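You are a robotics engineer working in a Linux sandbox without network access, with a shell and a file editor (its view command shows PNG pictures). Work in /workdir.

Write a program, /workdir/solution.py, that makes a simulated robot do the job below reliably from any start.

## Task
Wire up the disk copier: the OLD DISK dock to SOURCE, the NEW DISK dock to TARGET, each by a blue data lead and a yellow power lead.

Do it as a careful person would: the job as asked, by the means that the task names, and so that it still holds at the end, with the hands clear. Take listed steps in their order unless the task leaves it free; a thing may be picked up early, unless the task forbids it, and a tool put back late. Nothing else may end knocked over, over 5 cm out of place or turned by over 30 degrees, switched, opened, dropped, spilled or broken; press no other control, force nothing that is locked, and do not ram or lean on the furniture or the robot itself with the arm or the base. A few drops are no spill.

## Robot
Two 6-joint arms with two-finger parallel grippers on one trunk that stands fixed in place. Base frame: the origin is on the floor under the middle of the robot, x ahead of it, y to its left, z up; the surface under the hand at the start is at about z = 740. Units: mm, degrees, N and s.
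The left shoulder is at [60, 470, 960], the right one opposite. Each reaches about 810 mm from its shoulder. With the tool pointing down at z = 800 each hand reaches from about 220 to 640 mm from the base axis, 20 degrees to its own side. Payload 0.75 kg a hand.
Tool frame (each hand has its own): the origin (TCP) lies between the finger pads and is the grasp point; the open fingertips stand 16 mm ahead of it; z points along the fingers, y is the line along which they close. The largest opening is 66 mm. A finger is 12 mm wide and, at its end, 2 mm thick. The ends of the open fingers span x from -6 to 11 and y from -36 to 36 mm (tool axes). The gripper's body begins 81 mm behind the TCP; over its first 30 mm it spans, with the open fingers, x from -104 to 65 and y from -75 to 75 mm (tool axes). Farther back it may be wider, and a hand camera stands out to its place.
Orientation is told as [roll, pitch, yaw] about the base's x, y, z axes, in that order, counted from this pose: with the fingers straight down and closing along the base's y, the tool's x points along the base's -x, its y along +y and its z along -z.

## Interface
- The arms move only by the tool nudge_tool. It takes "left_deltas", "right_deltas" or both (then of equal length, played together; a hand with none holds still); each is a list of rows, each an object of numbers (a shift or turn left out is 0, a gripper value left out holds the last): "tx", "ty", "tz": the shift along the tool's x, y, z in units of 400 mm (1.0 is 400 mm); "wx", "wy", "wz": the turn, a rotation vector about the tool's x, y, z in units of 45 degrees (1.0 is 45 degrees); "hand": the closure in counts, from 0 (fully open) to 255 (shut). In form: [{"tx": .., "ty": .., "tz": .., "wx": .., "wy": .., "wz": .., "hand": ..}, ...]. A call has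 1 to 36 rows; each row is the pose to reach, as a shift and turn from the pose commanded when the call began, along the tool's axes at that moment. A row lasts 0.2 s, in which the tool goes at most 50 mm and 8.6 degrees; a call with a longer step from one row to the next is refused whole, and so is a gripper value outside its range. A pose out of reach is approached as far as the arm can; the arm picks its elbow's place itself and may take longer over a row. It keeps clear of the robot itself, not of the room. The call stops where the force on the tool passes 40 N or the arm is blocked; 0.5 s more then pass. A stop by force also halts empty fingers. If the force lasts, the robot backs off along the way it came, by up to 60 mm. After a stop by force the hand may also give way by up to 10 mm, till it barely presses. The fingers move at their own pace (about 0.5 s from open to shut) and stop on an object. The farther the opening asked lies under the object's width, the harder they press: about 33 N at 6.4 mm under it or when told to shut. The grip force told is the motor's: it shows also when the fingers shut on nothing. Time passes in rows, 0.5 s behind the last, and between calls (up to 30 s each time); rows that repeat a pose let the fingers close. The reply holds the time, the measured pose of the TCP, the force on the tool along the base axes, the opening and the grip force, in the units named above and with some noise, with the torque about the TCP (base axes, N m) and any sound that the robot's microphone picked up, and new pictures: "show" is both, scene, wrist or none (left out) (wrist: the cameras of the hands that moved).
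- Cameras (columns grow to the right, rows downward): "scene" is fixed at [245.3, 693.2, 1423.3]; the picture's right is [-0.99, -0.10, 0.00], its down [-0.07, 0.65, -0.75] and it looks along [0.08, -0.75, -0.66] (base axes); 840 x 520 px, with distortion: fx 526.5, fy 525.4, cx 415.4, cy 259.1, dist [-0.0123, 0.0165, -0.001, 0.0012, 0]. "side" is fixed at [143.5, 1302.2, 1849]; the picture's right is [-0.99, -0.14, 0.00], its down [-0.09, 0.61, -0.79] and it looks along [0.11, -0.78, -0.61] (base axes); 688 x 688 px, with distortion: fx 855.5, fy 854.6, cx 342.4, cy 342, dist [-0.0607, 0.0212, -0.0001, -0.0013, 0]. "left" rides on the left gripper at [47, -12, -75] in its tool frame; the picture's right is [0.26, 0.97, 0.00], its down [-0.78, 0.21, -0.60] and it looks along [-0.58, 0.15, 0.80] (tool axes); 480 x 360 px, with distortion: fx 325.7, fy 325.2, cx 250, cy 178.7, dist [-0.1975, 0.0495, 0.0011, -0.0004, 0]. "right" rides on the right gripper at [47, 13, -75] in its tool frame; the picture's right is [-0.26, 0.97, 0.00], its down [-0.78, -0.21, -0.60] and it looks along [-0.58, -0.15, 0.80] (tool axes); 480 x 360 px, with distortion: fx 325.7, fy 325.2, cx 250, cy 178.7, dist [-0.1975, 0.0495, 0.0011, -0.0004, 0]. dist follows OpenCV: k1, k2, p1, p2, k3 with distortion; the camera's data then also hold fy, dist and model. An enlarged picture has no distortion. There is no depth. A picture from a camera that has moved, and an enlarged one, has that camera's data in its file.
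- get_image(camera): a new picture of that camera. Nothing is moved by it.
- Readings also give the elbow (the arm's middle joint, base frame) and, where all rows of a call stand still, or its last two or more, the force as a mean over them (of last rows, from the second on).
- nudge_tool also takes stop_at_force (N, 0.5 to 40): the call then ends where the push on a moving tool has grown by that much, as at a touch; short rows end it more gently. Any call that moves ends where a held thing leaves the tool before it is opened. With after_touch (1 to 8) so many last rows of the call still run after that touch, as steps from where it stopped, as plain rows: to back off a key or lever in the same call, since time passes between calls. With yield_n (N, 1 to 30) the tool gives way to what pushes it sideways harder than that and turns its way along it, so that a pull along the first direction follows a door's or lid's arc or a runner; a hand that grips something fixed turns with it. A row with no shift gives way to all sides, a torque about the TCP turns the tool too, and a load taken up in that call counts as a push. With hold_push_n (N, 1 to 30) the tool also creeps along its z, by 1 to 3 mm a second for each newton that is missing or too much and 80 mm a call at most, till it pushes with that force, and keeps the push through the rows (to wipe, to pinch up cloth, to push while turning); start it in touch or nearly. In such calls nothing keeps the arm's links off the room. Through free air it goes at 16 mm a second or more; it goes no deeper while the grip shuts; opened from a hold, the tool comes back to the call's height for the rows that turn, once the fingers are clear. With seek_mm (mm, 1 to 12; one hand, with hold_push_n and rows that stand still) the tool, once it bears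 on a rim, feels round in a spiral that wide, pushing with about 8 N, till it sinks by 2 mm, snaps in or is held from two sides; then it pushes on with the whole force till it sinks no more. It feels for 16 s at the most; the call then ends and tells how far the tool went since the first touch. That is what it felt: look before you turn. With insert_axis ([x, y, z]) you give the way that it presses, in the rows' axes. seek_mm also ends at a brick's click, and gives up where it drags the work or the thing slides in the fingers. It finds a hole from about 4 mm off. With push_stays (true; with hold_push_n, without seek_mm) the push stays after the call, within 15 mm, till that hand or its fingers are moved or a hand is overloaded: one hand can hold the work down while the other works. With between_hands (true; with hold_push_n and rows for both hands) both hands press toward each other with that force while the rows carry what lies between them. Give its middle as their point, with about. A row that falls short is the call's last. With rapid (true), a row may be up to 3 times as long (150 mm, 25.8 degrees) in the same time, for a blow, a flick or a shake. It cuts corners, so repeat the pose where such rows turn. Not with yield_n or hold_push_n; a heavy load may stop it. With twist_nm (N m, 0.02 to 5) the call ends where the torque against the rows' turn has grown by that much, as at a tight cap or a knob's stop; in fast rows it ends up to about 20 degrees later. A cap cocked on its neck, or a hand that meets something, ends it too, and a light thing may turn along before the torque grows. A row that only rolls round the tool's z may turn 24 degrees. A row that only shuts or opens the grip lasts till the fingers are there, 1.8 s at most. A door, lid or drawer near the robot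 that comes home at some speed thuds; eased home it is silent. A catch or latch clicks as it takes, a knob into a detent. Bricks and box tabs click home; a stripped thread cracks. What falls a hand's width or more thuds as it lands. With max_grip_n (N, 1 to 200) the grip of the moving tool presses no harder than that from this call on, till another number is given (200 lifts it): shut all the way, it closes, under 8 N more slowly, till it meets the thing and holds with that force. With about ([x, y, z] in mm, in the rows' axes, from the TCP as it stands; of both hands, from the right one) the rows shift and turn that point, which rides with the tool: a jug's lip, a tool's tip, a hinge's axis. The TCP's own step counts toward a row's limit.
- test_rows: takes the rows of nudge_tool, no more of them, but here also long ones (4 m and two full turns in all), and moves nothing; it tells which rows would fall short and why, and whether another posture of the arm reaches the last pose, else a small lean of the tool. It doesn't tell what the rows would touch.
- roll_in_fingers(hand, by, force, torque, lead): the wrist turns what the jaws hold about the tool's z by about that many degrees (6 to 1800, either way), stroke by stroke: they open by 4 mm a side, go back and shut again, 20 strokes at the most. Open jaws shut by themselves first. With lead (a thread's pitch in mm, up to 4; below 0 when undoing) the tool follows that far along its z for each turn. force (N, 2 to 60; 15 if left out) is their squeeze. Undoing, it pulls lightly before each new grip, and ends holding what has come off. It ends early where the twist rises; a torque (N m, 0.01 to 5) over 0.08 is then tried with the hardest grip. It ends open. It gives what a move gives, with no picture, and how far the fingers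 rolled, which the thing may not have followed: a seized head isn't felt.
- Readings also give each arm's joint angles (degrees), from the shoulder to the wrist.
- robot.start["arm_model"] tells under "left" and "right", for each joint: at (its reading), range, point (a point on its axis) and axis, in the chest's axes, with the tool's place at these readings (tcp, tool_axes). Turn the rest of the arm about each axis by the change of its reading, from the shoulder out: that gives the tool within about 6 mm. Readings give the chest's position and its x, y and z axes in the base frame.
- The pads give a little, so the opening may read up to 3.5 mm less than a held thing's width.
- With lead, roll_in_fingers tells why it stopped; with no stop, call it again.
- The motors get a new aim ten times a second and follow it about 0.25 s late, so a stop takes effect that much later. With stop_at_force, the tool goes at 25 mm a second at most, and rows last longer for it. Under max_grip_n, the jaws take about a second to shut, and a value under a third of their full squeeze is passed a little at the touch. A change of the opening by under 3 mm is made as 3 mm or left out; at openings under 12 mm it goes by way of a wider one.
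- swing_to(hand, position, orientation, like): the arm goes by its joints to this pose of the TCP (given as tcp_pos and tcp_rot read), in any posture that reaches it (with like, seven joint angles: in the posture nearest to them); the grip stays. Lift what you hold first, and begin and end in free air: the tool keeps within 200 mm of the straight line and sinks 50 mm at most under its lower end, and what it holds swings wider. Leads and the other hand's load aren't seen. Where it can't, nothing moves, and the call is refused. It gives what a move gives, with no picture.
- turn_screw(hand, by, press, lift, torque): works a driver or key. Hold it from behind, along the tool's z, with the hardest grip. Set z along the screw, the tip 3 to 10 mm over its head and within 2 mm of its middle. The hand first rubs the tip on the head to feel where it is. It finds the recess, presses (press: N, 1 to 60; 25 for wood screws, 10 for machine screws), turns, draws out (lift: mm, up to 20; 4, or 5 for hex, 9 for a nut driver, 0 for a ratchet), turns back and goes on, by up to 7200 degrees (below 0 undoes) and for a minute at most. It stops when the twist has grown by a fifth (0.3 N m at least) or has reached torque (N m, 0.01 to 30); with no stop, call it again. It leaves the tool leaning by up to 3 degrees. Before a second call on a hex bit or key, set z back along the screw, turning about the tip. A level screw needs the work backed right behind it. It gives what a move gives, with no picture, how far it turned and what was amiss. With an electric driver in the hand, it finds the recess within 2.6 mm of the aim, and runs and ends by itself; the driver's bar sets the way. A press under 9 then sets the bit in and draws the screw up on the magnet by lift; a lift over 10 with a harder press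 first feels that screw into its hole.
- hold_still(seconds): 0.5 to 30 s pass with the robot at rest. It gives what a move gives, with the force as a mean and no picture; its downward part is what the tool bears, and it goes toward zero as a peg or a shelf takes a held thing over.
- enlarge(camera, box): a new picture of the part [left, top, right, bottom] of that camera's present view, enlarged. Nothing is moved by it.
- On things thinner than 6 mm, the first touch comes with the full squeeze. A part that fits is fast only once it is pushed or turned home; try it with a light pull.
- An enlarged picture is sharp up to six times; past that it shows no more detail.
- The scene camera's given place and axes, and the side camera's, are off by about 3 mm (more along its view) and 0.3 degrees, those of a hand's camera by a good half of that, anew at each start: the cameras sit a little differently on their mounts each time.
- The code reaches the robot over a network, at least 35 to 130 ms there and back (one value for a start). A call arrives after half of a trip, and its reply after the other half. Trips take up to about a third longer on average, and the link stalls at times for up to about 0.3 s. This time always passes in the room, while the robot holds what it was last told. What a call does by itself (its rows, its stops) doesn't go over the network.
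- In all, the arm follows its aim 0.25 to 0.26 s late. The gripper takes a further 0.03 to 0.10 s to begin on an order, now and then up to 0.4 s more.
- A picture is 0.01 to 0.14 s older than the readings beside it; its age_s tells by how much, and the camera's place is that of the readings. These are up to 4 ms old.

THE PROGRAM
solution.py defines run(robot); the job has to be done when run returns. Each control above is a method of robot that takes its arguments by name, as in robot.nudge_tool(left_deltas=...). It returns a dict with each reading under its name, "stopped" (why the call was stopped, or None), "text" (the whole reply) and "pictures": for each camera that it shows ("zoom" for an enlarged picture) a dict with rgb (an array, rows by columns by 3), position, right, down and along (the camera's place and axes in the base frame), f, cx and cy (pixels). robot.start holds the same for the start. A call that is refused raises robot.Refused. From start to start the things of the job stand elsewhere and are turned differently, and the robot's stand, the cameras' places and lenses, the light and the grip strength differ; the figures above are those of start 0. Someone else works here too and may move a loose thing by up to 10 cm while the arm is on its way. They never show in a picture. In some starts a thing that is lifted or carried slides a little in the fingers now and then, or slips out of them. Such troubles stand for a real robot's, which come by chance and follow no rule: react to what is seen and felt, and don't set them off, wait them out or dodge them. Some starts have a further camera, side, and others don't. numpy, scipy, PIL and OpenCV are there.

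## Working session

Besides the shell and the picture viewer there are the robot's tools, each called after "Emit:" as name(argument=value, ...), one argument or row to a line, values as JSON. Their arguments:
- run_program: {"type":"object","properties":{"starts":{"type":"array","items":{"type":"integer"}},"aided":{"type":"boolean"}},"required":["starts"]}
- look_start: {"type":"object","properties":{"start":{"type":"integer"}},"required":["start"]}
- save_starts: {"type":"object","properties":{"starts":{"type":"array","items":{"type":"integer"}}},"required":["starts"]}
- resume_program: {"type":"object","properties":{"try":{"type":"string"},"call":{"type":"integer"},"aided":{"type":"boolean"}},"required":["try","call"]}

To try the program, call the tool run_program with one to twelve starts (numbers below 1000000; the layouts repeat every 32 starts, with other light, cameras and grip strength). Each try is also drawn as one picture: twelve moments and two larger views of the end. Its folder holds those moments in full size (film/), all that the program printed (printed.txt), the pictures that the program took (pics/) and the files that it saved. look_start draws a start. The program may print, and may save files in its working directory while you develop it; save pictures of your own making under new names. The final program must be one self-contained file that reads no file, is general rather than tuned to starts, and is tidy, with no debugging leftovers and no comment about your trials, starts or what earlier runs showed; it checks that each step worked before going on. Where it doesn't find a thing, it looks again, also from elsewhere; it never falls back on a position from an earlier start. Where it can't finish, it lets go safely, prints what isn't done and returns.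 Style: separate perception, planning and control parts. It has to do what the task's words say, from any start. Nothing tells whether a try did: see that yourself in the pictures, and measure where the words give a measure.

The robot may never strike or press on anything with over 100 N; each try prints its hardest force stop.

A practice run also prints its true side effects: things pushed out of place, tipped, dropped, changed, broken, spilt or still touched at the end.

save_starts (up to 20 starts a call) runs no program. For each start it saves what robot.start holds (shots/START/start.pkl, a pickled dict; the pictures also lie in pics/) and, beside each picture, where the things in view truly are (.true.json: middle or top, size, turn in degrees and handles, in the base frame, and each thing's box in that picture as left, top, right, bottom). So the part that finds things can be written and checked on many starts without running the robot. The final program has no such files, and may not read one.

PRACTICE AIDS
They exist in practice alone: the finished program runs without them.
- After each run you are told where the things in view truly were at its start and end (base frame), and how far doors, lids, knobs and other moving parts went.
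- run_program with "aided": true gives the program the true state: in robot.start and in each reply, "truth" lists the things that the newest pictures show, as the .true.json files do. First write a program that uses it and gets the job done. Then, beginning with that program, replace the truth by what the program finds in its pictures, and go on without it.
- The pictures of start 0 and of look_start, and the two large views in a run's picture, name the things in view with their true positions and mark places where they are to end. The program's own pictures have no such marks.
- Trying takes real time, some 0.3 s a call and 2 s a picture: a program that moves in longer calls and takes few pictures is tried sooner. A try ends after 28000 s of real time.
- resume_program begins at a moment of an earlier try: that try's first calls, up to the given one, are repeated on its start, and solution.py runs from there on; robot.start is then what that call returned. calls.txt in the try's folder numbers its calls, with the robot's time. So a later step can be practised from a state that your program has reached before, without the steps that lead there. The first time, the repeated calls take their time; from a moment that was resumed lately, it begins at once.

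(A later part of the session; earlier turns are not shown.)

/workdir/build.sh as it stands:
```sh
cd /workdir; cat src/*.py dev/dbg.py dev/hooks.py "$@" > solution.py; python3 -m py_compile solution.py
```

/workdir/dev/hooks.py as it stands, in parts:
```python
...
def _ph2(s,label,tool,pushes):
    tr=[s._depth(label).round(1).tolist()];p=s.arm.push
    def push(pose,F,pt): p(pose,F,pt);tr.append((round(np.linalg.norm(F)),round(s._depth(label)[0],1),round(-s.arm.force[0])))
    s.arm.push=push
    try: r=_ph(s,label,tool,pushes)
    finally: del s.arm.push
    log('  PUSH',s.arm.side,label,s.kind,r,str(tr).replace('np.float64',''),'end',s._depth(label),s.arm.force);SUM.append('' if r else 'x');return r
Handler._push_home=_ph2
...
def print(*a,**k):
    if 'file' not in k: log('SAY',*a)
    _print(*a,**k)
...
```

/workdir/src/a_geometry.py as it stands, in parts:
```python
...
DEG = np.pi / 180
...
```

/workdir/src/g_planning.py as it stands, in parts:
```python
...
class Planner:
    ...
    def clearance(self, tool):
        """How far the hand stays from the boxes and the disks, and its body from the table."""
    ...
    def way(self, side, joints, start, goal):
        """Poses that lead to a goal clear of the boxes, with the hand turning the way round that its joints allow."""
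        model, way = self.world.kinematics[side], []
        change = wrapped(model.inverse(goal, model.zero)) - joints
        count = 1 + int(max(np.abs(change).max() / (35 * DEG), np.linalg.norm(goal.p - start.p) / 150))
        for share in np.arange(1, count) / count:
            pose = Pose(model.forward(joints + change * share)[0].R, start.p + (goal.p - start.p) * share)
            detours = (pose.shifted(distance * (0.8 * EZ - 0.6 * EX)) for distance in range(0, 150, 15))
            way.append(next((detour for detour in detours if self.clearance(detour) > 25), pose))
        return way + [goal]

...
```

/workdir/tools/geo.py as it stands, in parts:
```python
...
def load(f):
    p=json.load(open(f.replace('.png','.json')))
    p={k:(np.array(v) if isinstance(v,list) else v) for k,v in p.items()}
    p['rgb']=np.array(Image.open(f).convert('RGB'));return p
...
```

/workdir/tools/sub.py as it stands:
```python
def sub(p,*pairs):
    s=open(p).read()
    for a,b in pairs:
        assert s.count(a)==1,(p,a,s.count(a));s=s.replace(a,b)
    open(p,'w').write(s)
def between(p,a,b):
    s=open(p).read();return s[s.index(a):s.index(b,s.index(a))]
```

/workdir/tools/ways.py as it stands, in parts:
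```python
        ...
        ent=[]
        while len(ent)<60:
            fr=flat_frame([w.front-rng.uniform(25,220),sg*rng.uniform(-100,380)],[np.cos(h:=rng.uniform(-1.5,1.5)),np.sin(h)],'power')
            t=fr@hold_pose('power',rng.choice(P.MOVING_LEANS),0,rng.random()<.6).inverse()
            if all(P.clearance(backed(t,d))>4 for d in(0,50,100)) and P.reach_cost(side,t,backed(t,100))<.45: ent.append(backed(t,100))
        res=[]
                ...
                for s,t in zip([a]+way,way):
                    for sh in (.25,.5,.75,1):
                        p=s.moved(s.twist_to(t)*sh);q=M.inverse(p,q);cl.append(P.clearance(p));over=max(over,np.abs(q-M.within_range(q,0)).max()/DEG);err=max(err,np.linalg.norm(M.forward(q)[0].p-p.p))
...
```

```bash
cd /workdir && sed -e 's/rng.uniform(25,220),sg\*rng.uniform(-100,380)/rng.uniform(25,110),sg*rng.uniform(100,400)/' -e 's/ and P.reach_cost(side,t,backed(t,100))<.45/ and P.clearance(backed(t,100))<30 and P.reach_cost(side,t,backed(t,100))<.45/' -e 's/while len(ent)<60/while len(ent)<40/' -e 's/for sh in (.25,.5,.75,1)/for sh in np.linspace(1\/6,1,6)/' tools/ways.py > tools/ways2.py; python tools/ways2.py 030_start110015 030_start80024
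cat > /tmp/p.py <<'EOF'
import sys;sys.path[:0]=['tools']
from sub import sub
sub('src/g_planning.py',
('''        for share in np.arange(1, count) / count:
''','''        for index in range(count + 1) if count > 1 else []:
            share = index / count
'''),
('''            way.append(next((detour for detour in detours if self.clearance(detour) > 25), pose))
''','''            if 0 < index < count or self.clearance(pose) < 25:
                way.append(next((detour for detour in detours if self.clearance(detour) > 25), pose))
'''))
EOF
python /tmp/p.py;  python tools/ways2.py 030_start110015 030_start80024
```

```text
030_start110015 left clear [4.59 4.59 6.96 6.96 8.57] rel [-15.88 -10.64 -10.64] over [0. 0. 0. 0. 0. 0. 0. 0.] err [0. 0. 0. 0.] wind [0. 0. 0.]
030_start110015 right clear [-10.93 -10.93  -4.99  -4.99  -2.1 ] rel [-31.39 -31.39 -28.5 ] over [0.   0.   0.84 0.84 0.84 0.84 0.84 0.84] err [0. 0. 0. 0.] wind [0. 0. 0.]
030_start80024 left clear [-1.61 -1.61  6.56  6.56  7.19] rel [-20.24 -20.24 -13.27] over [0. 0. 0. 0. 0. 0. 0. 0.] err [0. 0. 0. 0.] wind [0. 0. 0.]
030_start80024 right clear [-9.54 -8.07 -8.07 -1.3  -1.3 ] rel [-27.31 -19.07 -19.07] over [0. 0. 0. 0. 0. 0. 0. 0.] err [0. 0. 0. 0.] wind [0. 0. 0.]
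030_start110015 left clear [4.59 4.59 6.96 6.96 9.09] rel [-15.88  -9.31  -9.31] over [0. 0. 0. 0. 0. 0. 0. 0.] err [0. 0. 0. 0.] wind [0. 0. 0.]
030_start110015 right clear [-4.99 -4.99 -2.1  -1.43 -1.43] rel [-31.39 -31.39 -28.5 ] over [0.   0.   0.84 0.84 0.84 0.84 0.84 0.84] err [0. 0. 0. 0.] wind [0. 0. 0.]
030_start80024 left clear [ 0.6   0.6   6.56 10.58 11.06] rel [-18.04 -18.04 -10.97] over [0. 0. 0. 0. 0. 0. 0. 0.] err [0. 0. 0. 0.] wind [0. 0. 0.]
030_start80024 right clear [4.53 4.53 5.64 5.64 7.09] rel [-13.2  -13.2  -12.18] over [0. 0. 0. 0. 0. 0. 0. 0.] err [0. 0. 0. 0.] wind [0. 0. 0.]
```

```bash
cd /workdir && cat > /tmp/p.py <<'EOF'
import sys;sys.path[:0]=['tools']
from sub import sub
sub('src/g_planning.py',
('''        count = 1 + int(max(np.abs(change).max() / (35 * DEG), np.linalg.norm(goal.p - start.p) / 150))
        for index in range(count + 1) if count > 1 else []:
            share = index / count
''','''        count = 1 + int(max(np.abs(change).max() / (19 * DEG), np.linalg.norm(goal.p - start.p) / 75))
        for share in np.linspace(0, 1, count + 1):
'''),
('''            if 0 < index < count or self.clearance(pose) < 25:
                way.append(next((detour for detour in detours if self.clearance(detour) > 25), pose))
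''','''            if 0 < share < 1 or (count > 1 and self.clearance(pose) < 25):
                way.append(next((detour for detour in detours if self.clearance(detour) > 25), pose))
'''))
EOF
python /tmp/p.py; sed -i 's/np.linspace(1\/6,1,6)/(.25,.5,.75,1)/' tools/ways2.py; python tools/ways2.py 030_start110015 030_start80024; grep -n "def way" -A13 src/g_planning.py
```

```text
030_start110015 left clear [4.59 4.59 6.96 6.96 9.33] rel [-13.58  -9.51  -9.51] over [0. 0. 0. 0. 0. 0. 0. 0.] err [0. 0. 0. 0.] wind [0. 0. 0.]
030_start110015 right clear [4.39 4.7  4.7  5.61 5.61] rel [-22.   -17.56 -17.56] over [0.   0.   0.84 0.84 0.84 0.84 0.84 0.84] err [0. 0. 0. 0.] wind [0. 0. 0.]
030_start80024 left clear [10.32 10.32 13.31 13.31 13.34] rel [-8.31 -8.31 -5.9 ] over [0. 0. 0. 0. 0. 0. 0. 0.] err [0. 0. 0. 0.] wind [0. 0. 0.]
030_start80024 right clear [4.53 4.53 6.29 6.29 7.09] rel [-10.86 -10.86  -9.9 ] over [0. 0. 0. 0. 0. 0. 0. 0.] err [0. 0. 0. 0.] wind [0. 0. 0.]
163:    def way(self, side, joints, start, goal):
164-        """Poses that lead to a goal clear of the boxes, with the hand turning the way round that its joints allow."""
165-        model, way = self.world.kinematics[side], []
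166-        change = wrapped(model.inverse(goal, model.zero)) - joints
167-        count = 1 + int(max(np.abs(change).max() / (19 * DEG), np.linalg.norm(goal.p - start.p) / 75))
168-        for share in np.linspace(0, 1, count + 1):
169-            pose = Pose(model.forward(joints + change * share)[0].R, start.p + (goal.p - start.p) * share)
170-            detours = (pose.shifted(distance * (0.8 * EZ - 0.6 * EX)) for distance in range(0, 150, 15))
171-            if 0 < share < 1 or (count > 1 and self.clearance(pose) < 25):
172-                way.append(next((detour for detour in detours if self.clearance(detour) > 25), pose))
173-        return way + [goal]
174-
175-    def socket_cost(self, side, label, kind, hold):
176-        """How well a plug held in this way can be pushed home by this arm."""
```

```bash
cd /workdir && sh build.sh && awk 'length>120{print FILENAME": "FNR": "length}' src/*.py; python -c "import ast;ast.parse(open('solution.py').read())"; rm -rf bak/src035; cp -r src bak/src035; sed -n 84,150p src/h_control.py
```

```text
        return self.view(self._call(self.robot.enlarge, camera=self.side, box=box)["pictures"]["zoom"])

    def joints_for(self, pose, near=None):
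        """The joint readings, near the given or else the present ones, at which the tool truly has this pose."""
        joints = self.model.inverse(pose, self.joints if near is None else near)
        for _ in range(2):
            joints = self.model.inverse(pose.moved(-self.world.error(self.side, joints)), joints)
        return joints

    def _play(self, commands, pace, opening=None, **options):
        """Plays the commanded poses, cut into rows of at most pace mm; tells whether they ran to their end."""
        poses, last = [], self.command
        for command in commands:
            twist = last.twist_to(command)
            count = max(1, int(np.ceil(max(np.linalg.norm(twist[:3]) / pace, np.linalg.norm(twist[3:]) / (7 * DEG)))))
            poses += [last.moved(twist * (i + 1) / count) for i in range(count)]
            last = command
        for first in range(0, len(poses), 36):
            rows = []
            for pose in poses[first:first + 36]:
                local = self.command.inverse() @ pose
                row = dict(zip(("tx", "ty", "tz", "wx", "wy", "wz"),
                               np.r_[local.p / 400, turn_vector(local.R) / (45 * DEG)].tolist()))
                if opening is not None:
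                    row["hand"] = round(255 * (1 - opening / FULL_OPENING))
                rows.append(row)
            self._read(self._call(self.robot.nudge_tool, **{self.side + "_deltas": rows}, **options))
            self.command, self.settled = pose, False
            if self.reply["stopped"]:
                self.command, self.command_known = self.read_tool, False
                return False
            if "out of reach" in self.reply["text"]:
                self.command_known = False
        return True

    def renew_command(self):
        """In free air: measures the command, if a row that ended early has left it unknown.

        The joints come to rest at it once from either side, so that their friction cancels out.
        """
        if not self.command_known:
            self.command_known, command, rests = True, self.command, []
            joints = self.model.inverse(command, self.joints)
            for swing in (4 * DEG, -4 * DEG):
                self._play([self.model.forward(joints + swing)[0]] * 3 + [command] * 3, 30.0)
                rests.append(self.joints)
            if self.command_known:
                self.command = self.model.forward(np.mean(rests, axis=0) + self.SAG)[0]

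    def _lead(self, joints, before):
        """By how much the command has to lead joints that come from the angles before."""
        return self.SAG + self.FRICTION * np.tanh((joints - before) / (0.1 * DEG))

    def _command(self, joints, before):
        """The command that brings the joints from the angles before to these."""
        return self.model.forward(self.model.within_range(joints + self._lead(joints, before), 2.5 * DEG))[0]

    def move(self, *poses, pace=40.0, opening=None, **options):
        """Goes through true poses along straight lines."""
        way = [self.joints]
        for pose in poses:
            way.append(self.joints_for(pose, way[-1]))
        commands = [self._command(joints, before) for before, joints in zip(way, way[1:])]
        if not self._play(commands, pace, opening, **options):
            raise Setback(self.reply["stopped"])

    def travel(self, pose, pace=40.0, opening=None):
```

Emit:
run_program(
  starts=[120004,90011,110015,80024,60022,30003],
)

```text
start 120004: the program ran to its end; ended at 648 s after 474 calls; force stops 0; side effects: none; picture: runs/035_start120004/film.png
truly, at the start (base frame, mm): blue data lead middle [342.0, -59.0, 743.0]; blue data plug middle [421.0, 33.0, 745.0], turned -70.0 degrees; blue data plug middle [461.0, -79.0, 745.0], turned -70.0 degrees; blue data lead middle [317.0, 91.0, 745.0]; blue data plug middle [433.0, 90.0, 745.0], turned -124.0 degrees; blue data plug middle [379.0, -18.0, 745.0], turned -120.0 degrees; yellow power lead middle [336.0, 160.0, 743.0]; yellow power plug middle [399.0, 263.0, 745.0], turned -61.0 degrees; yellow power plug middle [458.0, 158.0, 745.0], turned -61.0 degrees; yellow power lead middle [283.0, -175.0, 743.0];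 yellow power plug middle [375.0, -96.0, 746.0], turned -79.0 degrees; yellow power plug middle [397.0, -214.0, 745.0], turned -79.0 degrees
truly, at the end (base frame, mm): blue data lead middle [408.0, -159.0, 774.0]; blue data plug middle [494.0, -38.0, 793.0], turned -90.0 degrees; blue data plug middle [494.0, -280.0, 792.0], turned -91.0 degrees; blue data lead middle [407.0, 139.0, 773.0]; blue data plug middle [494.0, 260.0, 792.0], turned -89.0 degrees; blue data plug middle [494.0, 19.0, 792.0], turned -93.0 degrees; yellow power lead middle [396.0, 140.0, 767.0]; yellow power plug middle [495.0, 210.0, 792.0], turned -90.0 degrees; yellow power plug middle [495.0, 70.0, 792.0], turned -90.0 degrees; yellow power lead middle [395.0, -160.0, 767.0]; yellow power plug middle [495.0, -90.0, 792.0], turned -90.0 degrees; yellow power plug middle [495.0, -230.0, 792.0], turned -90.0 degrees; vented base cover middle [210.0, 525.0, 747.0], turned -90.0 degrees; electric cross screwdriver middle [429.0, 750.0, 899.0], turned -90.0 degrees; way bar (green end pushed in: it drives in; red: o middle [424.0, 750.0, 848.0], slid to 5.0 (shut -5.0, open 5.0); electric cross screwdriver shaft middle [430.0, 750.0, 795.0], turned to 0.0 degrees (shut 0.0, open 360.0)
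truly, parts that move: way bar (green end pushed in: it drives in; red: o slides from -5 (shut) to 5 (open) mm: 5 at the start, 5 to 5 on the way, 5 at the end; electric cross screwdriver shaft turns from 0 (shut) to 360 (open) degrees: 0 at the start, 0 to 0 on the way, 0 at the end
All four leads are plugged in.
dS dO pS pO dm pT pN dN dT real 801 s

start 90011: the program ran to its end; ended at 792 s after 560 calls; force stops 0; side effects: none; picture: runs/035_start90011/film.png
truly, at the start (base frame, mm): blue data lead middle [280.0, 41.0, 744.0]; blue data plug middle [406.0, 45.0, 745.0], turned -116.0 degrees; blue data plug middle [339.0, -63.0, 745.0], turned -118.0 degrees; blue data lead middle [318.0, -67.0, 743.0]; blue data plug middle [432.0, -30.0, 745.0], turned -103.0 degrees; blue data plug middle [408.0, -147.0, 745.0], turned -101.0 degrees; yellow power lead middle [312.0, 253.0, 743.0]; yellow power plug middle [398.0, 338.0, 745.0], turned -75.0 degrees; yellow power plug middle [429.0, 222.0, 745.0], turned -75.0 degrees; yellow power lead middle [309.0, -314.0, 743.0]; yellow power plug middle [399.0, -233.0, 745.0], turned -78.0 degrees; yellow power plug middle [424.0, -351.0, 745.0], turned -78.0 degrees
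truly, at the end (base frame, mm): blue data lead middle [408.0, 138.0, 775.0]; blue data plug middle [494.0, 260.0, 793.0], turned -90.0 degrees; blue data plug middle [494.0, 18.0, 792.0], turned -91.0 degrees; blue data lead middle [408.0, -159.0, 774.0]; blue data plug middle [494.0, -38.0, 793.0], turned -89.0 degrees; blue data plug middle [494.0, -280.0, 792.0], turned -91.0 degrees; yellow power lead middle [395.0, 140.0, 768.0]; yellow power plug middle [494.0, 210.0, 792.0], turned -90.0 degrees; yellow power plug middle [495.0, 70.0, 792.0], turned -90.0 degrees; yellow power lead middle [395.0, -160.0, 767.0]; yellow power plug middle [495.0, -90.0, 792.0], turned -90.0 degrees; yellow power plug middle [495.0, -230.0, 792.0], turned -90.0 degrees; cover screw middle [370.0, 515.0, 752.0], turned -90.0 degrees; cover screw middle [370.0, 545.0, 752.0], turned -90.0 degrees; vented base cover middle [210.0, 525.0, 747.0], turned -90.0 degrees; blue screw stand middle [370.0, 560.0, 745.0], turned -90.0 degrees
Trying again: held like this, the plug can't go in
All four leads are plugged in.
pT pN dm pS pO dS dO dO dN dT real 937 s

start 110015: the program ran to its end; ended at 641 s after 463 calls; force stops 0; side effects: none; picture: runs/035_start110015/film.png
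truly, at the start (base frame, mm): blue data lead middle [321.0, 64.0, 743.0]; blue data plug middle [414.0, 142.0, 745.0], turned -80.0 degrees; blue data plug middle [435.0, 23.0, 745.0], turned -80.0 degrees; blue data lead middle [411.0, -130.0, 746.0]; blue data plug middle [396.0, -39.0, 745.0], turned -68.0 degrees; blue data plug middle [441.0, -150.0, 745.0], turned -68.0 degrees; yellow power lead middle [378.0, 278.0, 743.0]; yellow power plug middle [483.0, 339.0, 745.0], turned -89.0 degrees; yellow power plug middle [484.0, 219.0, 745.0], turned -89.0 degrees; yellow power lead middle [250.0, -98.0, 742.0]; yellow power plug middle [371.0, -86.0, 745.0], turned -114.0 degrees; yellow power plug middle [321.0, -196.0, 745.0], turned -114.0 degrees
truly, at the end (base frame, mm): blue data lead middle [408.0, 140.0, 774.0]; blue data plug middle [494.0, 260.0, 793.0], turned -90.0 degrees; blue data plug middle [494.0, 19.0, 792.0], turned -92.0 degrees; blue data lead middle [465.0, -170.0, 784.0]; blue data plug middle [494.0, -39.0, 792.0], turned -89.0 degrees; blue data plug middle [494.0, -280.0, 792.0], turned -91.0 degrees; yellow power lead middle [395.0, 141.0, 767.0]; yellow power plug middle [495.0, 210.0, 792.0], turned -90.0 degrees; yellow power plug middle [495.0, 70.0, 792.0], turned -90.0 degrees; yellow power lead middle [395.0, -160.0, 769.0]; yellow power plug middle [495.0, -90.0, 793.0], turned -90.0 degrees; yellow power plug middle [495.0, -230.0, 792.0], turned -90.0 degrees; vented base cover middle [210.0, 525.0, 747.0], turned -90.0 degrees; blue screw stand middle [370.0, 560.0, 745.0], turned -90.0 degrees; electric cross screwdriver middle [429.0, 750.0, 899.0], turned -90.0 degrees; way bar (green end pushed in: it drives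 in; red: o middle [424.0, 750.0, 848.0], slid to 5.0 (shut -5.0, open 5.0)
truly, parts that move: way bar (green end pushed in: it drives in; red: o slides from -5 (shut) to 5 (open) mm: 5 at the start, 5 to 5 on the way, 5 at the end; electric cross screwdriver shaft turns from 0 (shut) to 360 (open) degrees: 0 at the start, 0 to 0 on the way, 0 at the end
All four leads are plugged in.
dT dN pN pT pS pO dS dO real 727 s

start 80024: the program ran to its end; ended at 832 s after 543 calls; force stops 0; side effects: none; picture: runs/035_start80024/film.png
truly, at the start (base frame, mm): blue data lead middle [245.0, 169.0, 743.0]; blue data plug middle [365.0, 183.0, 745.0], turned -113.0 degrees; blue data plug middle [318.0, 72.0, 745.0], turned -113.0 degrees; blue data lead middle [245.0, -75.0, 743.0]; blue data plug middle [323.0, 17.0, 745.0], turned -70.0 degrees; blue data plug middle [364.0, -96.0, 745.0], turned -70.0 degrees; yellow power lead middle [317.0, 367.0, 743.0]; yellow power plug middle [436.0, 388.0, 745.0], turned -110.0 degrees; yellow power plug middle [395.0, 275.0, 745.0], turned -110.0 degrees; yellow power lead middle [267.0, -274.0, 743.0]; yellow power plug middle [327.0, -168.0, 745.0], turned -59.0 degrees; yellow power plug middle [388.0, -272.0, 745.0], turned -59.0 degrees
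truly, at the end (base frame, mm): blue data lead middle [359.0, 187.0, 769.0]; blue data plug middle [444.0, 309.0, 792.0], turned -87.0 degrees; blue data plug middle [444.0, 68.0, 792.0], turned -91.0 degrees; blue data lead middle [357.0, -110.0, 774.0]; blue data plug middle [444.0, 11.0, 792.0], turned -88.0 degrees; blue data plug middle [444.0, -230.0, 792.0], turned -91.0 degrees; yellow power lead middle [345.0, 191.0, 767.0]; yellow power plug middle [445.0, 260.0, 792.0], turned -90.0 degrees; yellow power plug middle [445.0, 120.0, 792.0], turned -90.0 degrees; yellow power lead middle [344.0, -110.0, 772.0]; yellow power plug middle [444.0, -40.0, 792.0], turned -90.0 degrees; yellow power plug middle [444.0, -180.0, 793.0], turned -90.0 degrees; vented base cover middle [160.0, 575.0, 747.0], turned -90.0 degrees; electric cross screwdriver middle [379.0, 800.0, 899.0], turned -90.0 degrees; way bar (green end pushed in: it drives in; red: o middle [374.0, 800.0, 848.0], slid to 5.0 (shut -5.0, open 5.0)
truly, parts that move: electric cross screwdriver shaft turns from 0 (shut) to 360 (open) degrees: 0 at the start, 0 to 0 on the way, 0 at the end; way bar (green end pushed in: it drives in; red: o slides from -5 (shut) to 5 (open) mm: 5 at the start, 5 to 5 on the way, 5 at the end
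Trying again: stopped in row 3 (left hand): the arm was blocked (hand on something outside); the commanded pose is now the measured one
Trying again: stopped in row 1 (right hand): the arm was blocked (hand on the robot's body); the commanded pose is now the measured one
Looking again: stopped in row 1 (right hand): the arm was blocked (hand on the robot's body); the commanded pose is now the measured one
All four leads are plugged in.
pS pm dS dO dT dN pT pN pdrag pO real 931 s

start 60022: the program ran to its end; ended at 678 s after 491 calls; force stops 0; side effects: none; picture: runs/035_start60022/film.png
truly, at the start (base frame, mm): blue data lead middle [292.0, 92.0, 743.0]; blue data plug middle [397.0, 153.0, 745.0], turned -89.0 degrees; blue data plug middle [398.0, 33.0, 745.0], turned -89.0 degrees; blue data lead middle [326.0, -105.0, 743.0]; blue data plug middle [422.0, -31.0, 745.0], turned -82.0 degrees; blue data plug middle [438.0, -150.0, 745.0], turned -82.0 degrees; yellow power lead middle [302.0, 287.0, 743.0]; yellow power plug middle [422.0, 303.0, 745.0], turned -112.0 degrees; yellow power plug middle [377.0, 191.0, 745.0], turned -112.0 degrees; yellow power lead middle [304.0, -289.0, 743.0]; yellow power plug middle [387.0, -200.0, 745.0], turned -73.0 degrees; yellow power plug middle [422.0, -315.0, 745.0], turned -73.0 degrees
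truly, at the end (base frame, mm): blue data lead middle [408.0, 139.0, 772.0]; blue data plug middle [494.0, 259.0, 792.0], turned -88.0 degrees; blue data plug middle [494.0, 19.0, 792.0], turned -91.0 degrees; blue data lead middle [408.0, -159.0, 774.0]; blue data plug middle [494.0, -38.0, 792.0], turned -90.0 degrees; blue data plug middle [494.0, -280.0, 793.0], turned -90.0 degrees; yellow power lead middle [395.0, 137.0, 768.0]; yellow power plug middle [495.0, 210.0, 792.0], turned -90.0 degrees; yellow power plug middle [495.0, 70.0, 792.0], turned -90.0 degrees; yellow power lead middle [395.0, -161.0, 767.0]; yellow power plug middle [495.0, -90.0, 792.0], turned -90.0 degrees; yellow power plug middle [495.0, -230.0, 792.0], turned -90.0 degrees; vented base cover middle [210.0, 525.0, 747.0], turned -90.0 degrees; blue screw stand middle [370.0, 560.0, 745.0], turned -90.0 degrees; electric cross screwdriver middle [429.0, 750.0, 899.0], turned -90.0 degrees; way bar (green end pushed in: it drives in; red: o middle [424.0, 750.0, 848.0], slid to 5.0 (shut -5.0, open 5.0)
truly, parts that move: way bar (green end pushed in: it drives in; red: o slides from -5 (shut) to 5 (open) mm: 5 at the start, 5 to 5 on the way, 5 at the end
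All four leads are plugged in.
dO dS x pS pm pO pT pN dT dN real 806 s

start 30003: the program ran to its end; ended at 773 s after 526 calls; force stops 0; side effects: none; picture: runs/035_start30003/film.png
truly, at the start (base frame, mm): blue data lead middle [302.0, 107.0, 743.0]; blue data plug middle [422.0, 115.0, 745.0], turned -118.0 degrees; blue data plug middle [371.0, 7.0, 745.0], turned -116.0 degrees; blue data lead middle [339.0, -158.0, 744.0]; blue data plug middle [391.0, -49.0, 745.0], turned -55.0 degrees; blue data plug middle [460.0, -147.0, 745.0], turned -55.0 degrees; yellow power lead middle [325.0, 79.0, 745.0]; yellow power plug middle [401.0, 173.0, 746.0], turned -71.0 degrees; yellow power plug middle [445.0, 58.0, 745.0], turned -68.0 degrees; yellow power lead middle [308.0, -201.0, 743.0]; yellow power plug middle [382.0, -105.0, 745.0], turned -64.0 degrees; yellow power plug middle [428.0, -215.0, 745.0], turned -67.0 degrees
truly, at the end (base frame, mm): blue data lead middle [411.0, 136.0, 776.0]; blue data plug middle [494.0, 259.0, 792.0], turned -87.0 degrees; blue data plug middle [494.0, 18.0, 793.0], turned -90.0 degrees; blue data lead middle [409.0, -157.0, 769.0]; blue data plug middle [494.0, -39.0, 792.0], turned -89.0 degrees; blue data plug middle [494.0, -280.0, 792.0], turned -92.0 degrees; yellow power lead middle [396.0, 146.0, 764.0]; yellow power plug middle [495.0, 210.0, 792.0], turned -90.0 degrees; yellow power plug middle [494.0, 70.0, 791.0], turned -91.0 degrees; yellow power lead middle [403.0, -151.0, 768.0]; yellow power plug middle [494.0, -90.0, 793.0], turned -90.0 degrees; yellow power plug middle [495.0, -230.0, 792.0], turned -90.0 degrees; electric cross screwdriver middle [429.0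, 750.0, 899.0], turned -90.0 degrees
All four leads are plugged in.
pO pS dO ddrag dm dS pm pN dN dT pT real 972 s
```

```bash
cd /workdir; grep -n -B7 -A3 "! \['stopped" runs/035_start80024/log.txt | sed 's/array//g; s/np.float64//g' | cut -c1-210; grep -E "DETOUR|OFF|RENEWED" runs/035_*/log.txt | cut -c10-150 | head -40
```

```text
start110015/log.txt:286   DETOUR left [ 298.   33. 1048.] [524. 393. 841.] [0, 0, 0, 0, 0, 30, 30, 0, 0]
start110015/log.txt:291   DETOUR left [525. 392. 842.] [421. 290. 847.] [0, 15, 30, 45, 60, 60, 60, 60, 60, 45, 15, 0, 0, 0]
start30003/log.txt:490   RENEWED right [-3.12 -0.84 -8.93 -0.43 -0.06  0.06] True
start80024/log.txt:41   OFF left [ 27.71 -32.58 -13.31  -1.99  -2.74   5.23] [ 52.  42.  37.   8. 124.  62.]
start80024/log.txt:43   OFF left [ 26.95 -27.6  -11.06  -0.79  -2.46   5.15] [ 50.  31.  56.  17. 100.  55.]
start80024/log.txt:45   OFF left [ 29.79 -27.52  -9.48  -0.85  -2.54   5.3 ] [47. 23. 72. 32. 75. 40.]
start80024/log.txt:47   OFF left [ 33.75 -27.03 -10.3   -0.74  -2.69   5.26] [45. 19. 83. 55. 59. 17.]
start80024/log.txt:50   RENEWED left [ 31.08 -27.28  -8.38  -0.85  -1.96   5.23] True
start80024/log.txt:95   DETOUR left [ 299.   33. 1047.] [482. 435. 841.] [0, 0, 0, 0, 15, 30, 60, 30, 0]
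start80024/log.txt:105   DETOUR left [488. 422. 843.] [397. 263. 844.] [111, 118, 86, 0]
start80024/log.txt:108   DETOUR left [397. 259. 844.] [486. 429. 843.] [87, 118, 96, 0]
start80024/log.txt:117   DETOUR left [509. 452. 897.] [ 297.  133. 1034.] [0, 0, 15, 15, 0, 0, 0, 0, 0, 0, 0]
start80024/log.txt:127   RENEWED left [-1.14  0.66 -3.05  0.72 -0.15 -0.06] True
start80024/log.txt:384   OFF right [ 10.85 -14.75 -67.05  -0.85   0.8   -0.77] [ 42.  32.  73.  -3. 106.  47.]
start80024/log.txt:386   OFF right [ 12.59 -13.14 -62.12  -0.34  -0.3   -0.55] [39. 26. 81. 10. 89. 38.]
start80024/log.txt:388   OFF right [ 10.28 -15.7  -68.55  -0.89   0.61  -0.63] [34. 23. 90. 31. 74. 20.]
start80024/log.txt:390   OFF right [ 10.21 -16.76 -68.21  -1.06   0.53  -0.68] [31. 22. 97. 56. 68. -3.]
start80024/log.txt:393   RENEWED right [  7.16 -15.65 -66.42  -1.06   0.97  -0.28] True
start80024/log.txt:515   DETOUR right [ 421. -174.  845.] [416. -36. 847.] [48, 23, 0]
start80024/log.txt:533   DETOUR left [419. 124. 846.] [412. 264. 847.] [49, 23, 0]
start80024/log.txt:537   DETOUR left [415. 264. 849.] [403. 314. 843.] [19, 9, 4, 0]
```

```bash
cd /workdir && grep -n -E "  ! " runs/035_start80024/log.txt | grep -v snap | cut -c1-230; echo; awk '$1>=96 && $1<=112' runs/035_start80024/log.txt | sed 's/array//g; s/np.float64//g' | cut -c1-200; echo;  awk '$1>=366 && $1<=383' runs/035_start80024/log.txt | sed 's/array//g; s/np.float64//g' | cut -c1-200; cat > /tmp/e.py <<'EOF'
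import pickle,sys
def show(run,rng):
    C=pickle.load(open(f'runs/{run}/calls.pkl','rb'))
    for i in rng:
        n,k,o=C[i]
        if n!='nudge_tool': continue
        s='left' if 'left_deltas' in k else 'right'
        print(i,s,len(k[s+'_deltas']),*(o.get(s+x,'') for x in('_tcp_pos','_tcp_rot','_joint angles','_elbow','_ft_force')),(o['stopped'] or '')[:20])
show('035_start80024',list(range(21,42))+list(range(104,112))+list(range(370,385)))
EOF
python /tmp/e.py
```

```text
11:34   ! ["left hand out of reach, approached as far as the arm can: row 12 (row 12: the arm can't take that pose from this posture; short by 32.0 mm and 3.0 degrees)"]
14:41   ! ['left hand out of reach, approached as far as the arm can: row 8 (row 8: joint 5 at its end (1 is at the shoulder); short by 14.0 mm and 4.0 degrees)']
47:107   ! ['the left wrist leant on something, up to 31 N', 'stopped in row 3 (left hand): the arm was blocked (hand on something outside); the commanded pose is now the measured one']
151:375   ! ["right hand out of reach, approached as far as the arm can: row 1 (row 1: the arm would meet the robot's body; short by 17.0 mm and 0.0 degrees)", "stopped in row 1 (right hand): the arm was blocked (hand on the robot
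153:379   ! ["right hand out of reach, approached as far as the arm can: row 1 (row 1: the arm would meet the robot's body; short by 15.0 mm and 0.0 degrees)"]
154:380   ! ["stopped in row 1 (right hand): the arm was blocked (hand on the robot's body); the commanded pose is now the measured one"]
156:383   ! ["right hand out of reach, approached as far as the arm can: row 1 (row 1: the arm would meet the robot's body; short by 35.0 mm and 1.0 degrees)"]

99   loose 0.9 [-1.31 -3.42 -0.82] [-0.25  0.22 -4.11]
101   rehearsed [ 0.29 -0.25 -1.08] trim [ 0.24  6.44  3.07  1.26 -0.19  0.17] q [  -0.   44.   88.   24.   75. -152.]
103   short [ 0.82 -4.93  2.66]
104   grip 9.9 32.8 [-5.5  0.4  1. ]
105   PICKED (1.26, 'power', ([431., 381., 745.]), 0, 'left', 'OLD DISK', (([325., 263., 746.]), 0), '', ([-3.3,  0. , 18.6]), (0.0), 29.0, 0.52)
105   DETOUR left [488. 422. 843.] [397. 263. 844.] [111, 118, 86, 0]
107   ! ['the left wrist leant on something, up to 31 N', 'stopped in row 3 (left hand): the arm was blocked (hand on something outside); the commanded pose is now the measured one']
107 SAY Trying again: stopped in row 3 (left hand): the arm was blocked (hand on something outside); the commanded pose is now the measured one
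108   DETOUR left [397. 259. 844.] [486. 429. 843.] [87, 118, 96, 0]

369   rehearsed [0.27 1.08 0.7 ] trim [ 1.23 -0.56 -0.06 -0.05 -0.03  0.05] q [ 59.  29. 112. -21.  47. 124.]
371   short [-0.69 -0.79  3.16]
372   grip 2.8 33.3 [-0.4  0.3 -0.3]
375   ! ["right hand out of reach, approached as far as the arm can: row 1 (row 1: the arm would meet the robot's body; short by 17.0 mm and 0.0 degrees)", "stopped in row 1 (right hand): the arm was 
375 SAY Trying again: stopped in row 1 (right hand): the arm was blocked (hand on the robot's body); the commanded pose is now the measured one
379   ! ["right hand out of reach, approached as far as the arm can: row 1 (row 1: the arm would meet the robot's body; short by 15.0 mm and 0.0 degrees)"]
380   ! ["stopped in row 1 (right hand): the arm was blocked (hand on the robot's body); the commanded pose is now the measured one"]
380 SAY Looking again: stopped in row 1 (right hand): the arm was blocked (hand on the robot's body); the commanded pose is now the measured one
383   ! ["right hand out of reach, approached as far as the arm can: row 1 (row 1: the arm would meet the robot's body; short by 35.0 mm and 1.0 degrees)"]
21 right 8 [295.7, -402.5, 1022.2] [-0.5, -0.4, -0.4] [16.5, -21.2, 0.0, 118.7, -0.6, 82.3, 16.8] [9.1, -484.8, 1261.1] [0.4, 0.4, -2.4] 
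22 left 6 [347.5, 251.9, 885.3] [0.0, -19.4, 0.2] [44.6, 2.6, 0.0, 125.0, -21.1, 40.4, 59.6] [112.1, 419.0, 1257.0] [0.3, 0.1, 2.1] 
25 left 6 [345.6, 36.6, 886.0] [-1.6, -19.6, 0.5] [62.9, 30.5, 0.0, 81.9, -19.6, 58.6, 72.1] [153.1, 289.1, 1187.9] [-1.6, 3.9, -0.7] 
28 left 3 [362.4, 79.5, 806.4] [-1.9, -24.7, -14.9] [58.3, 30.4, 0.0, 101.7, -30.0, 31.7, 66.4] [167.2, 296.9, 1189.0] [2.3, -4.5, -2.0] 
31 left 6 [345.0, 40.4, 843.1] [-1.5, -10.8, 18.9] [60.4, 37.3, 0.0, 77.0, -11.6, 62.7, 84.2] [173.1, 270.9, 1163.1] [-2.7, 4.8, -0.2] 
34 left 12 [358.8, 440.4, 807.6] [2.1, -24.2, -12.6] [5.0, 3.7, 0.0, 148.6, 17.0, 3.6, -23.9] [139.0, 462.9, 1254.9] [2.3, 0.2, -1.2] 
37 left 6 [358.8, 250.6, 845.3] [-1.8, -10.8, 21.6] [40.9, 12.3, 0.0, 119.2, -12.8, 42.6, 71.4] [152.3, 390.0, 1240.2] [-2.9, 3.0, 0.4] 
40 left 3 [362.2, 210.3, 906.7] [-1.7, -9.5, 23.7] [44.8, 10.8, 0.0, 107.0, -9.7, 57.5, 73.2] [140.9, 389.0, 1244.1] [0.4, 0.9, -2.1] 
41 left 8 [323.9, 91.7, 1017.7] [17.4, 17.2, 9.5] [52.4, 42.1, 0.0, 36.9, 7.6, 124.3, 62.2] [210.0, 276.1, 1143.0] [-6.6, 8.2, -4.4] 
104 left 2 [451.5, 382.1, 758.8] [4.4, -34.9, -141.4] [0.6, 45.1, 0.0, 88.8, 26.0, 73.6, -153.1] [313.9, 467.0, 1130.0] [-5.5, 0.4, 1.0] 
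105 left 6 [494.1, 417.0, 840.9] [5.4, -35.9, -142.3] [-3.6, 43.1, 0.0, 73.9, 23.8, 91.0, -149.9] [307.8, 485.9, 1138.0] [1.7, -0.5, -2.7] 
106 left 15 [399.9, 252.7, 843.0] [4.5, -34.8, 176.5] [24.7, 39.8, 0.0, 79.3, 16.1, 92.3, -161.4] [275.9, 371.1, 1151.9] [-14.5, 4.1, 5.1] 
107 left 5 [400.4, 251.1, 841.1] [4.9, -33.9, 176.7] [24.7, 39.5, 0.0, 80.0, 16.4, 90.9, -161.3] [275.1, 371.0, 1154.0] [-0.2, 0.1, -0.4] stopped in row 3 (le
108 left 2 [399.9, 251.5, 841.6] [4.8, -34.2, 176.7] [24.7, 39.5, 0.0, 80.0, 16.4, 91.2, -161.3] [275.1, 371.0, 1154.0] [-3.8, 1.4, -0.2] 
109 left 16 [492.4, 422.4, 838.2] [4.1, -35.1, -141.6] [-3.9, 42.9, 0.0, 74.5, 22.6, 90.4, -149.7] [307.1, 486.9, 1138.8] [-6.0, -1.1, 1.0] 
110 left 5 [454.9, 390.2, 774.4] [3.6, -35.7, -141.5] [-0.3, 44.2, 0.0, 86.9, 24.8, 77.4, -152.3] [312.0, 471.0, 1134.0] [1.0, -1.0, 1.4] 
111 left 3 [447.5, 387.1, 761.2] [3.3, -34.6, -141.2] [0.4, 44.3, 0.0, 89.5, 24.8, 73.8, -152.7] [312.0, 468.0, 1132.8] [0.8, 0.4, 1.1] 
370 right 8 [299.3, -184.6, 758.2] [0.4, -15.8, -50.1] [58.1, 30.3, 0.0, 112.4, -22.0, 44.1, 124.9] [166.9, -297.9, 1188.9] [-1.5, 0.9, 11.7] 
371 right 2 [298.9, -185.0, 758.4] [0.2, -16.0, -50.1] [58.1, 30.3, 0.0, 112.4, -22.0, 44.3, 124.9] [166.9, -297.9, 1188.9] [-0.9, -1.8, -1.3] 
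372 right 2 [299.0, -184.8, 758.5] [0.3, -16.0, -50.1] [58.2, 30.3, 0.0, 112.4, -22.0, 44.3, 124.9] [166.9, -297.9, 1188.9] [-0.4, 0.3, -0.3] 
373 right 4 [227.2, -125.9, 770.7] [0.8, -16.3, -50.6] [71.4, 31.2, 0.0, 106.8, -18.2, 51.5, 134.4] [126.1, -274.1, 1185.9] [-0.8, -3.8, 0.7] 
374 right 2 [229.9, -125.1, 771.5] [0.9, -16.0, -51.3] [71.0, 31.3, 0.0, 106.5, -17.9, 51.6, 134.5] [127.0, -274.8, 1185.9] [1.9, -3.1, 0.3] 
375 right 5 [229.9, -125.3, 771.6] [0.8, -16.1, -51.3] [71.0, 31.3, 0.0, 106.5, -18.0, 51.7, 134.5] [127.0, -274.8, 1185.9] [1.2, -0.2, -0.2] stopped in row 1 (ri
376 right 2 [230.1, -124.9, 771.5] [1.0, -16.0, -51.3] [71.0, 31.3, 0.0, 106.5, -18.0, 51.5, 134.5] [127.0, -274.8, 1185.9] [0.7, 2.4, -2.0] 
377 right 2 [230.1, -124.9, 771.6] [1.0, -16.0, -51.3] [71.0, 31.3, 0.0, 106.5, -18.0, 51.5, 134.5] [127.0, -274.8, 1185.9] [0.3, -0.5, -0.7] 
378 right 2 [234.6, -124.1, 772.0] [1.5, -15.7, -52.1] [70.4, 31.2, 0.0, 106.3, -18.1, 51.2, 134.6] [129.0, -276.1, 1185.9] [2.7, 2.6, -1.8] 
379 right 5 [234.5, -124.4, 772.1] [1.4, -15.8, -52.1] [70.4, 31.2, 0.0, 106.3, -18.1, 51.2, 134.6] [129.0, -276.1, 1185.9] [3.5, 3.5, -3.0] 
380 right 1 [234.9, -124.8, 771.2] [1.5, -15.8, -51.9] [70.4, 31.3, 0.0, 106.4, -18.2, 51.0, 134.6] [130.1, -274.9, 1184.9] [0.8, -0.3, -0.1] stopped in row 1 (ri
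381 left 2 [303.2, 393.8, 1019.5] [-4.9, -2.4, -1.4] [14.0, -21.4, 0.0, 119.6, 4.4, 78.5, 11.7] [7.0, 483.0, 1261.0] [2.0, -0.8, 1.4] 
382 right 2 [234.9, -124.8, 771.3] [1.5, -15.8, -52.0] [70.3, 31.3, 0.0, 106.4, -18.2, 51.1, 134.6] [130.1, -274.9, 1184.9] [2.7, 2.0, -1.2] 
383 right 2 [234.9, -124.8, 771.3] [1.5, -15.8, -52.0] [70.3, 31.3, 0.0, 106.4, -18.2, 51.0, 134.6] [130.1, -274.9, 1184.9] [1.8, 2.1, -1.4] 
384 right 12 [363.3, -215.0, 933.1] [-26.1, 17.8, -9.7] [41.7, 32.0, 0.0, 73.3, -3.5, 105.8, 47.2] [215.9, -330.9, 1183.0] [-3.7, -4.4, -1.4] 
```

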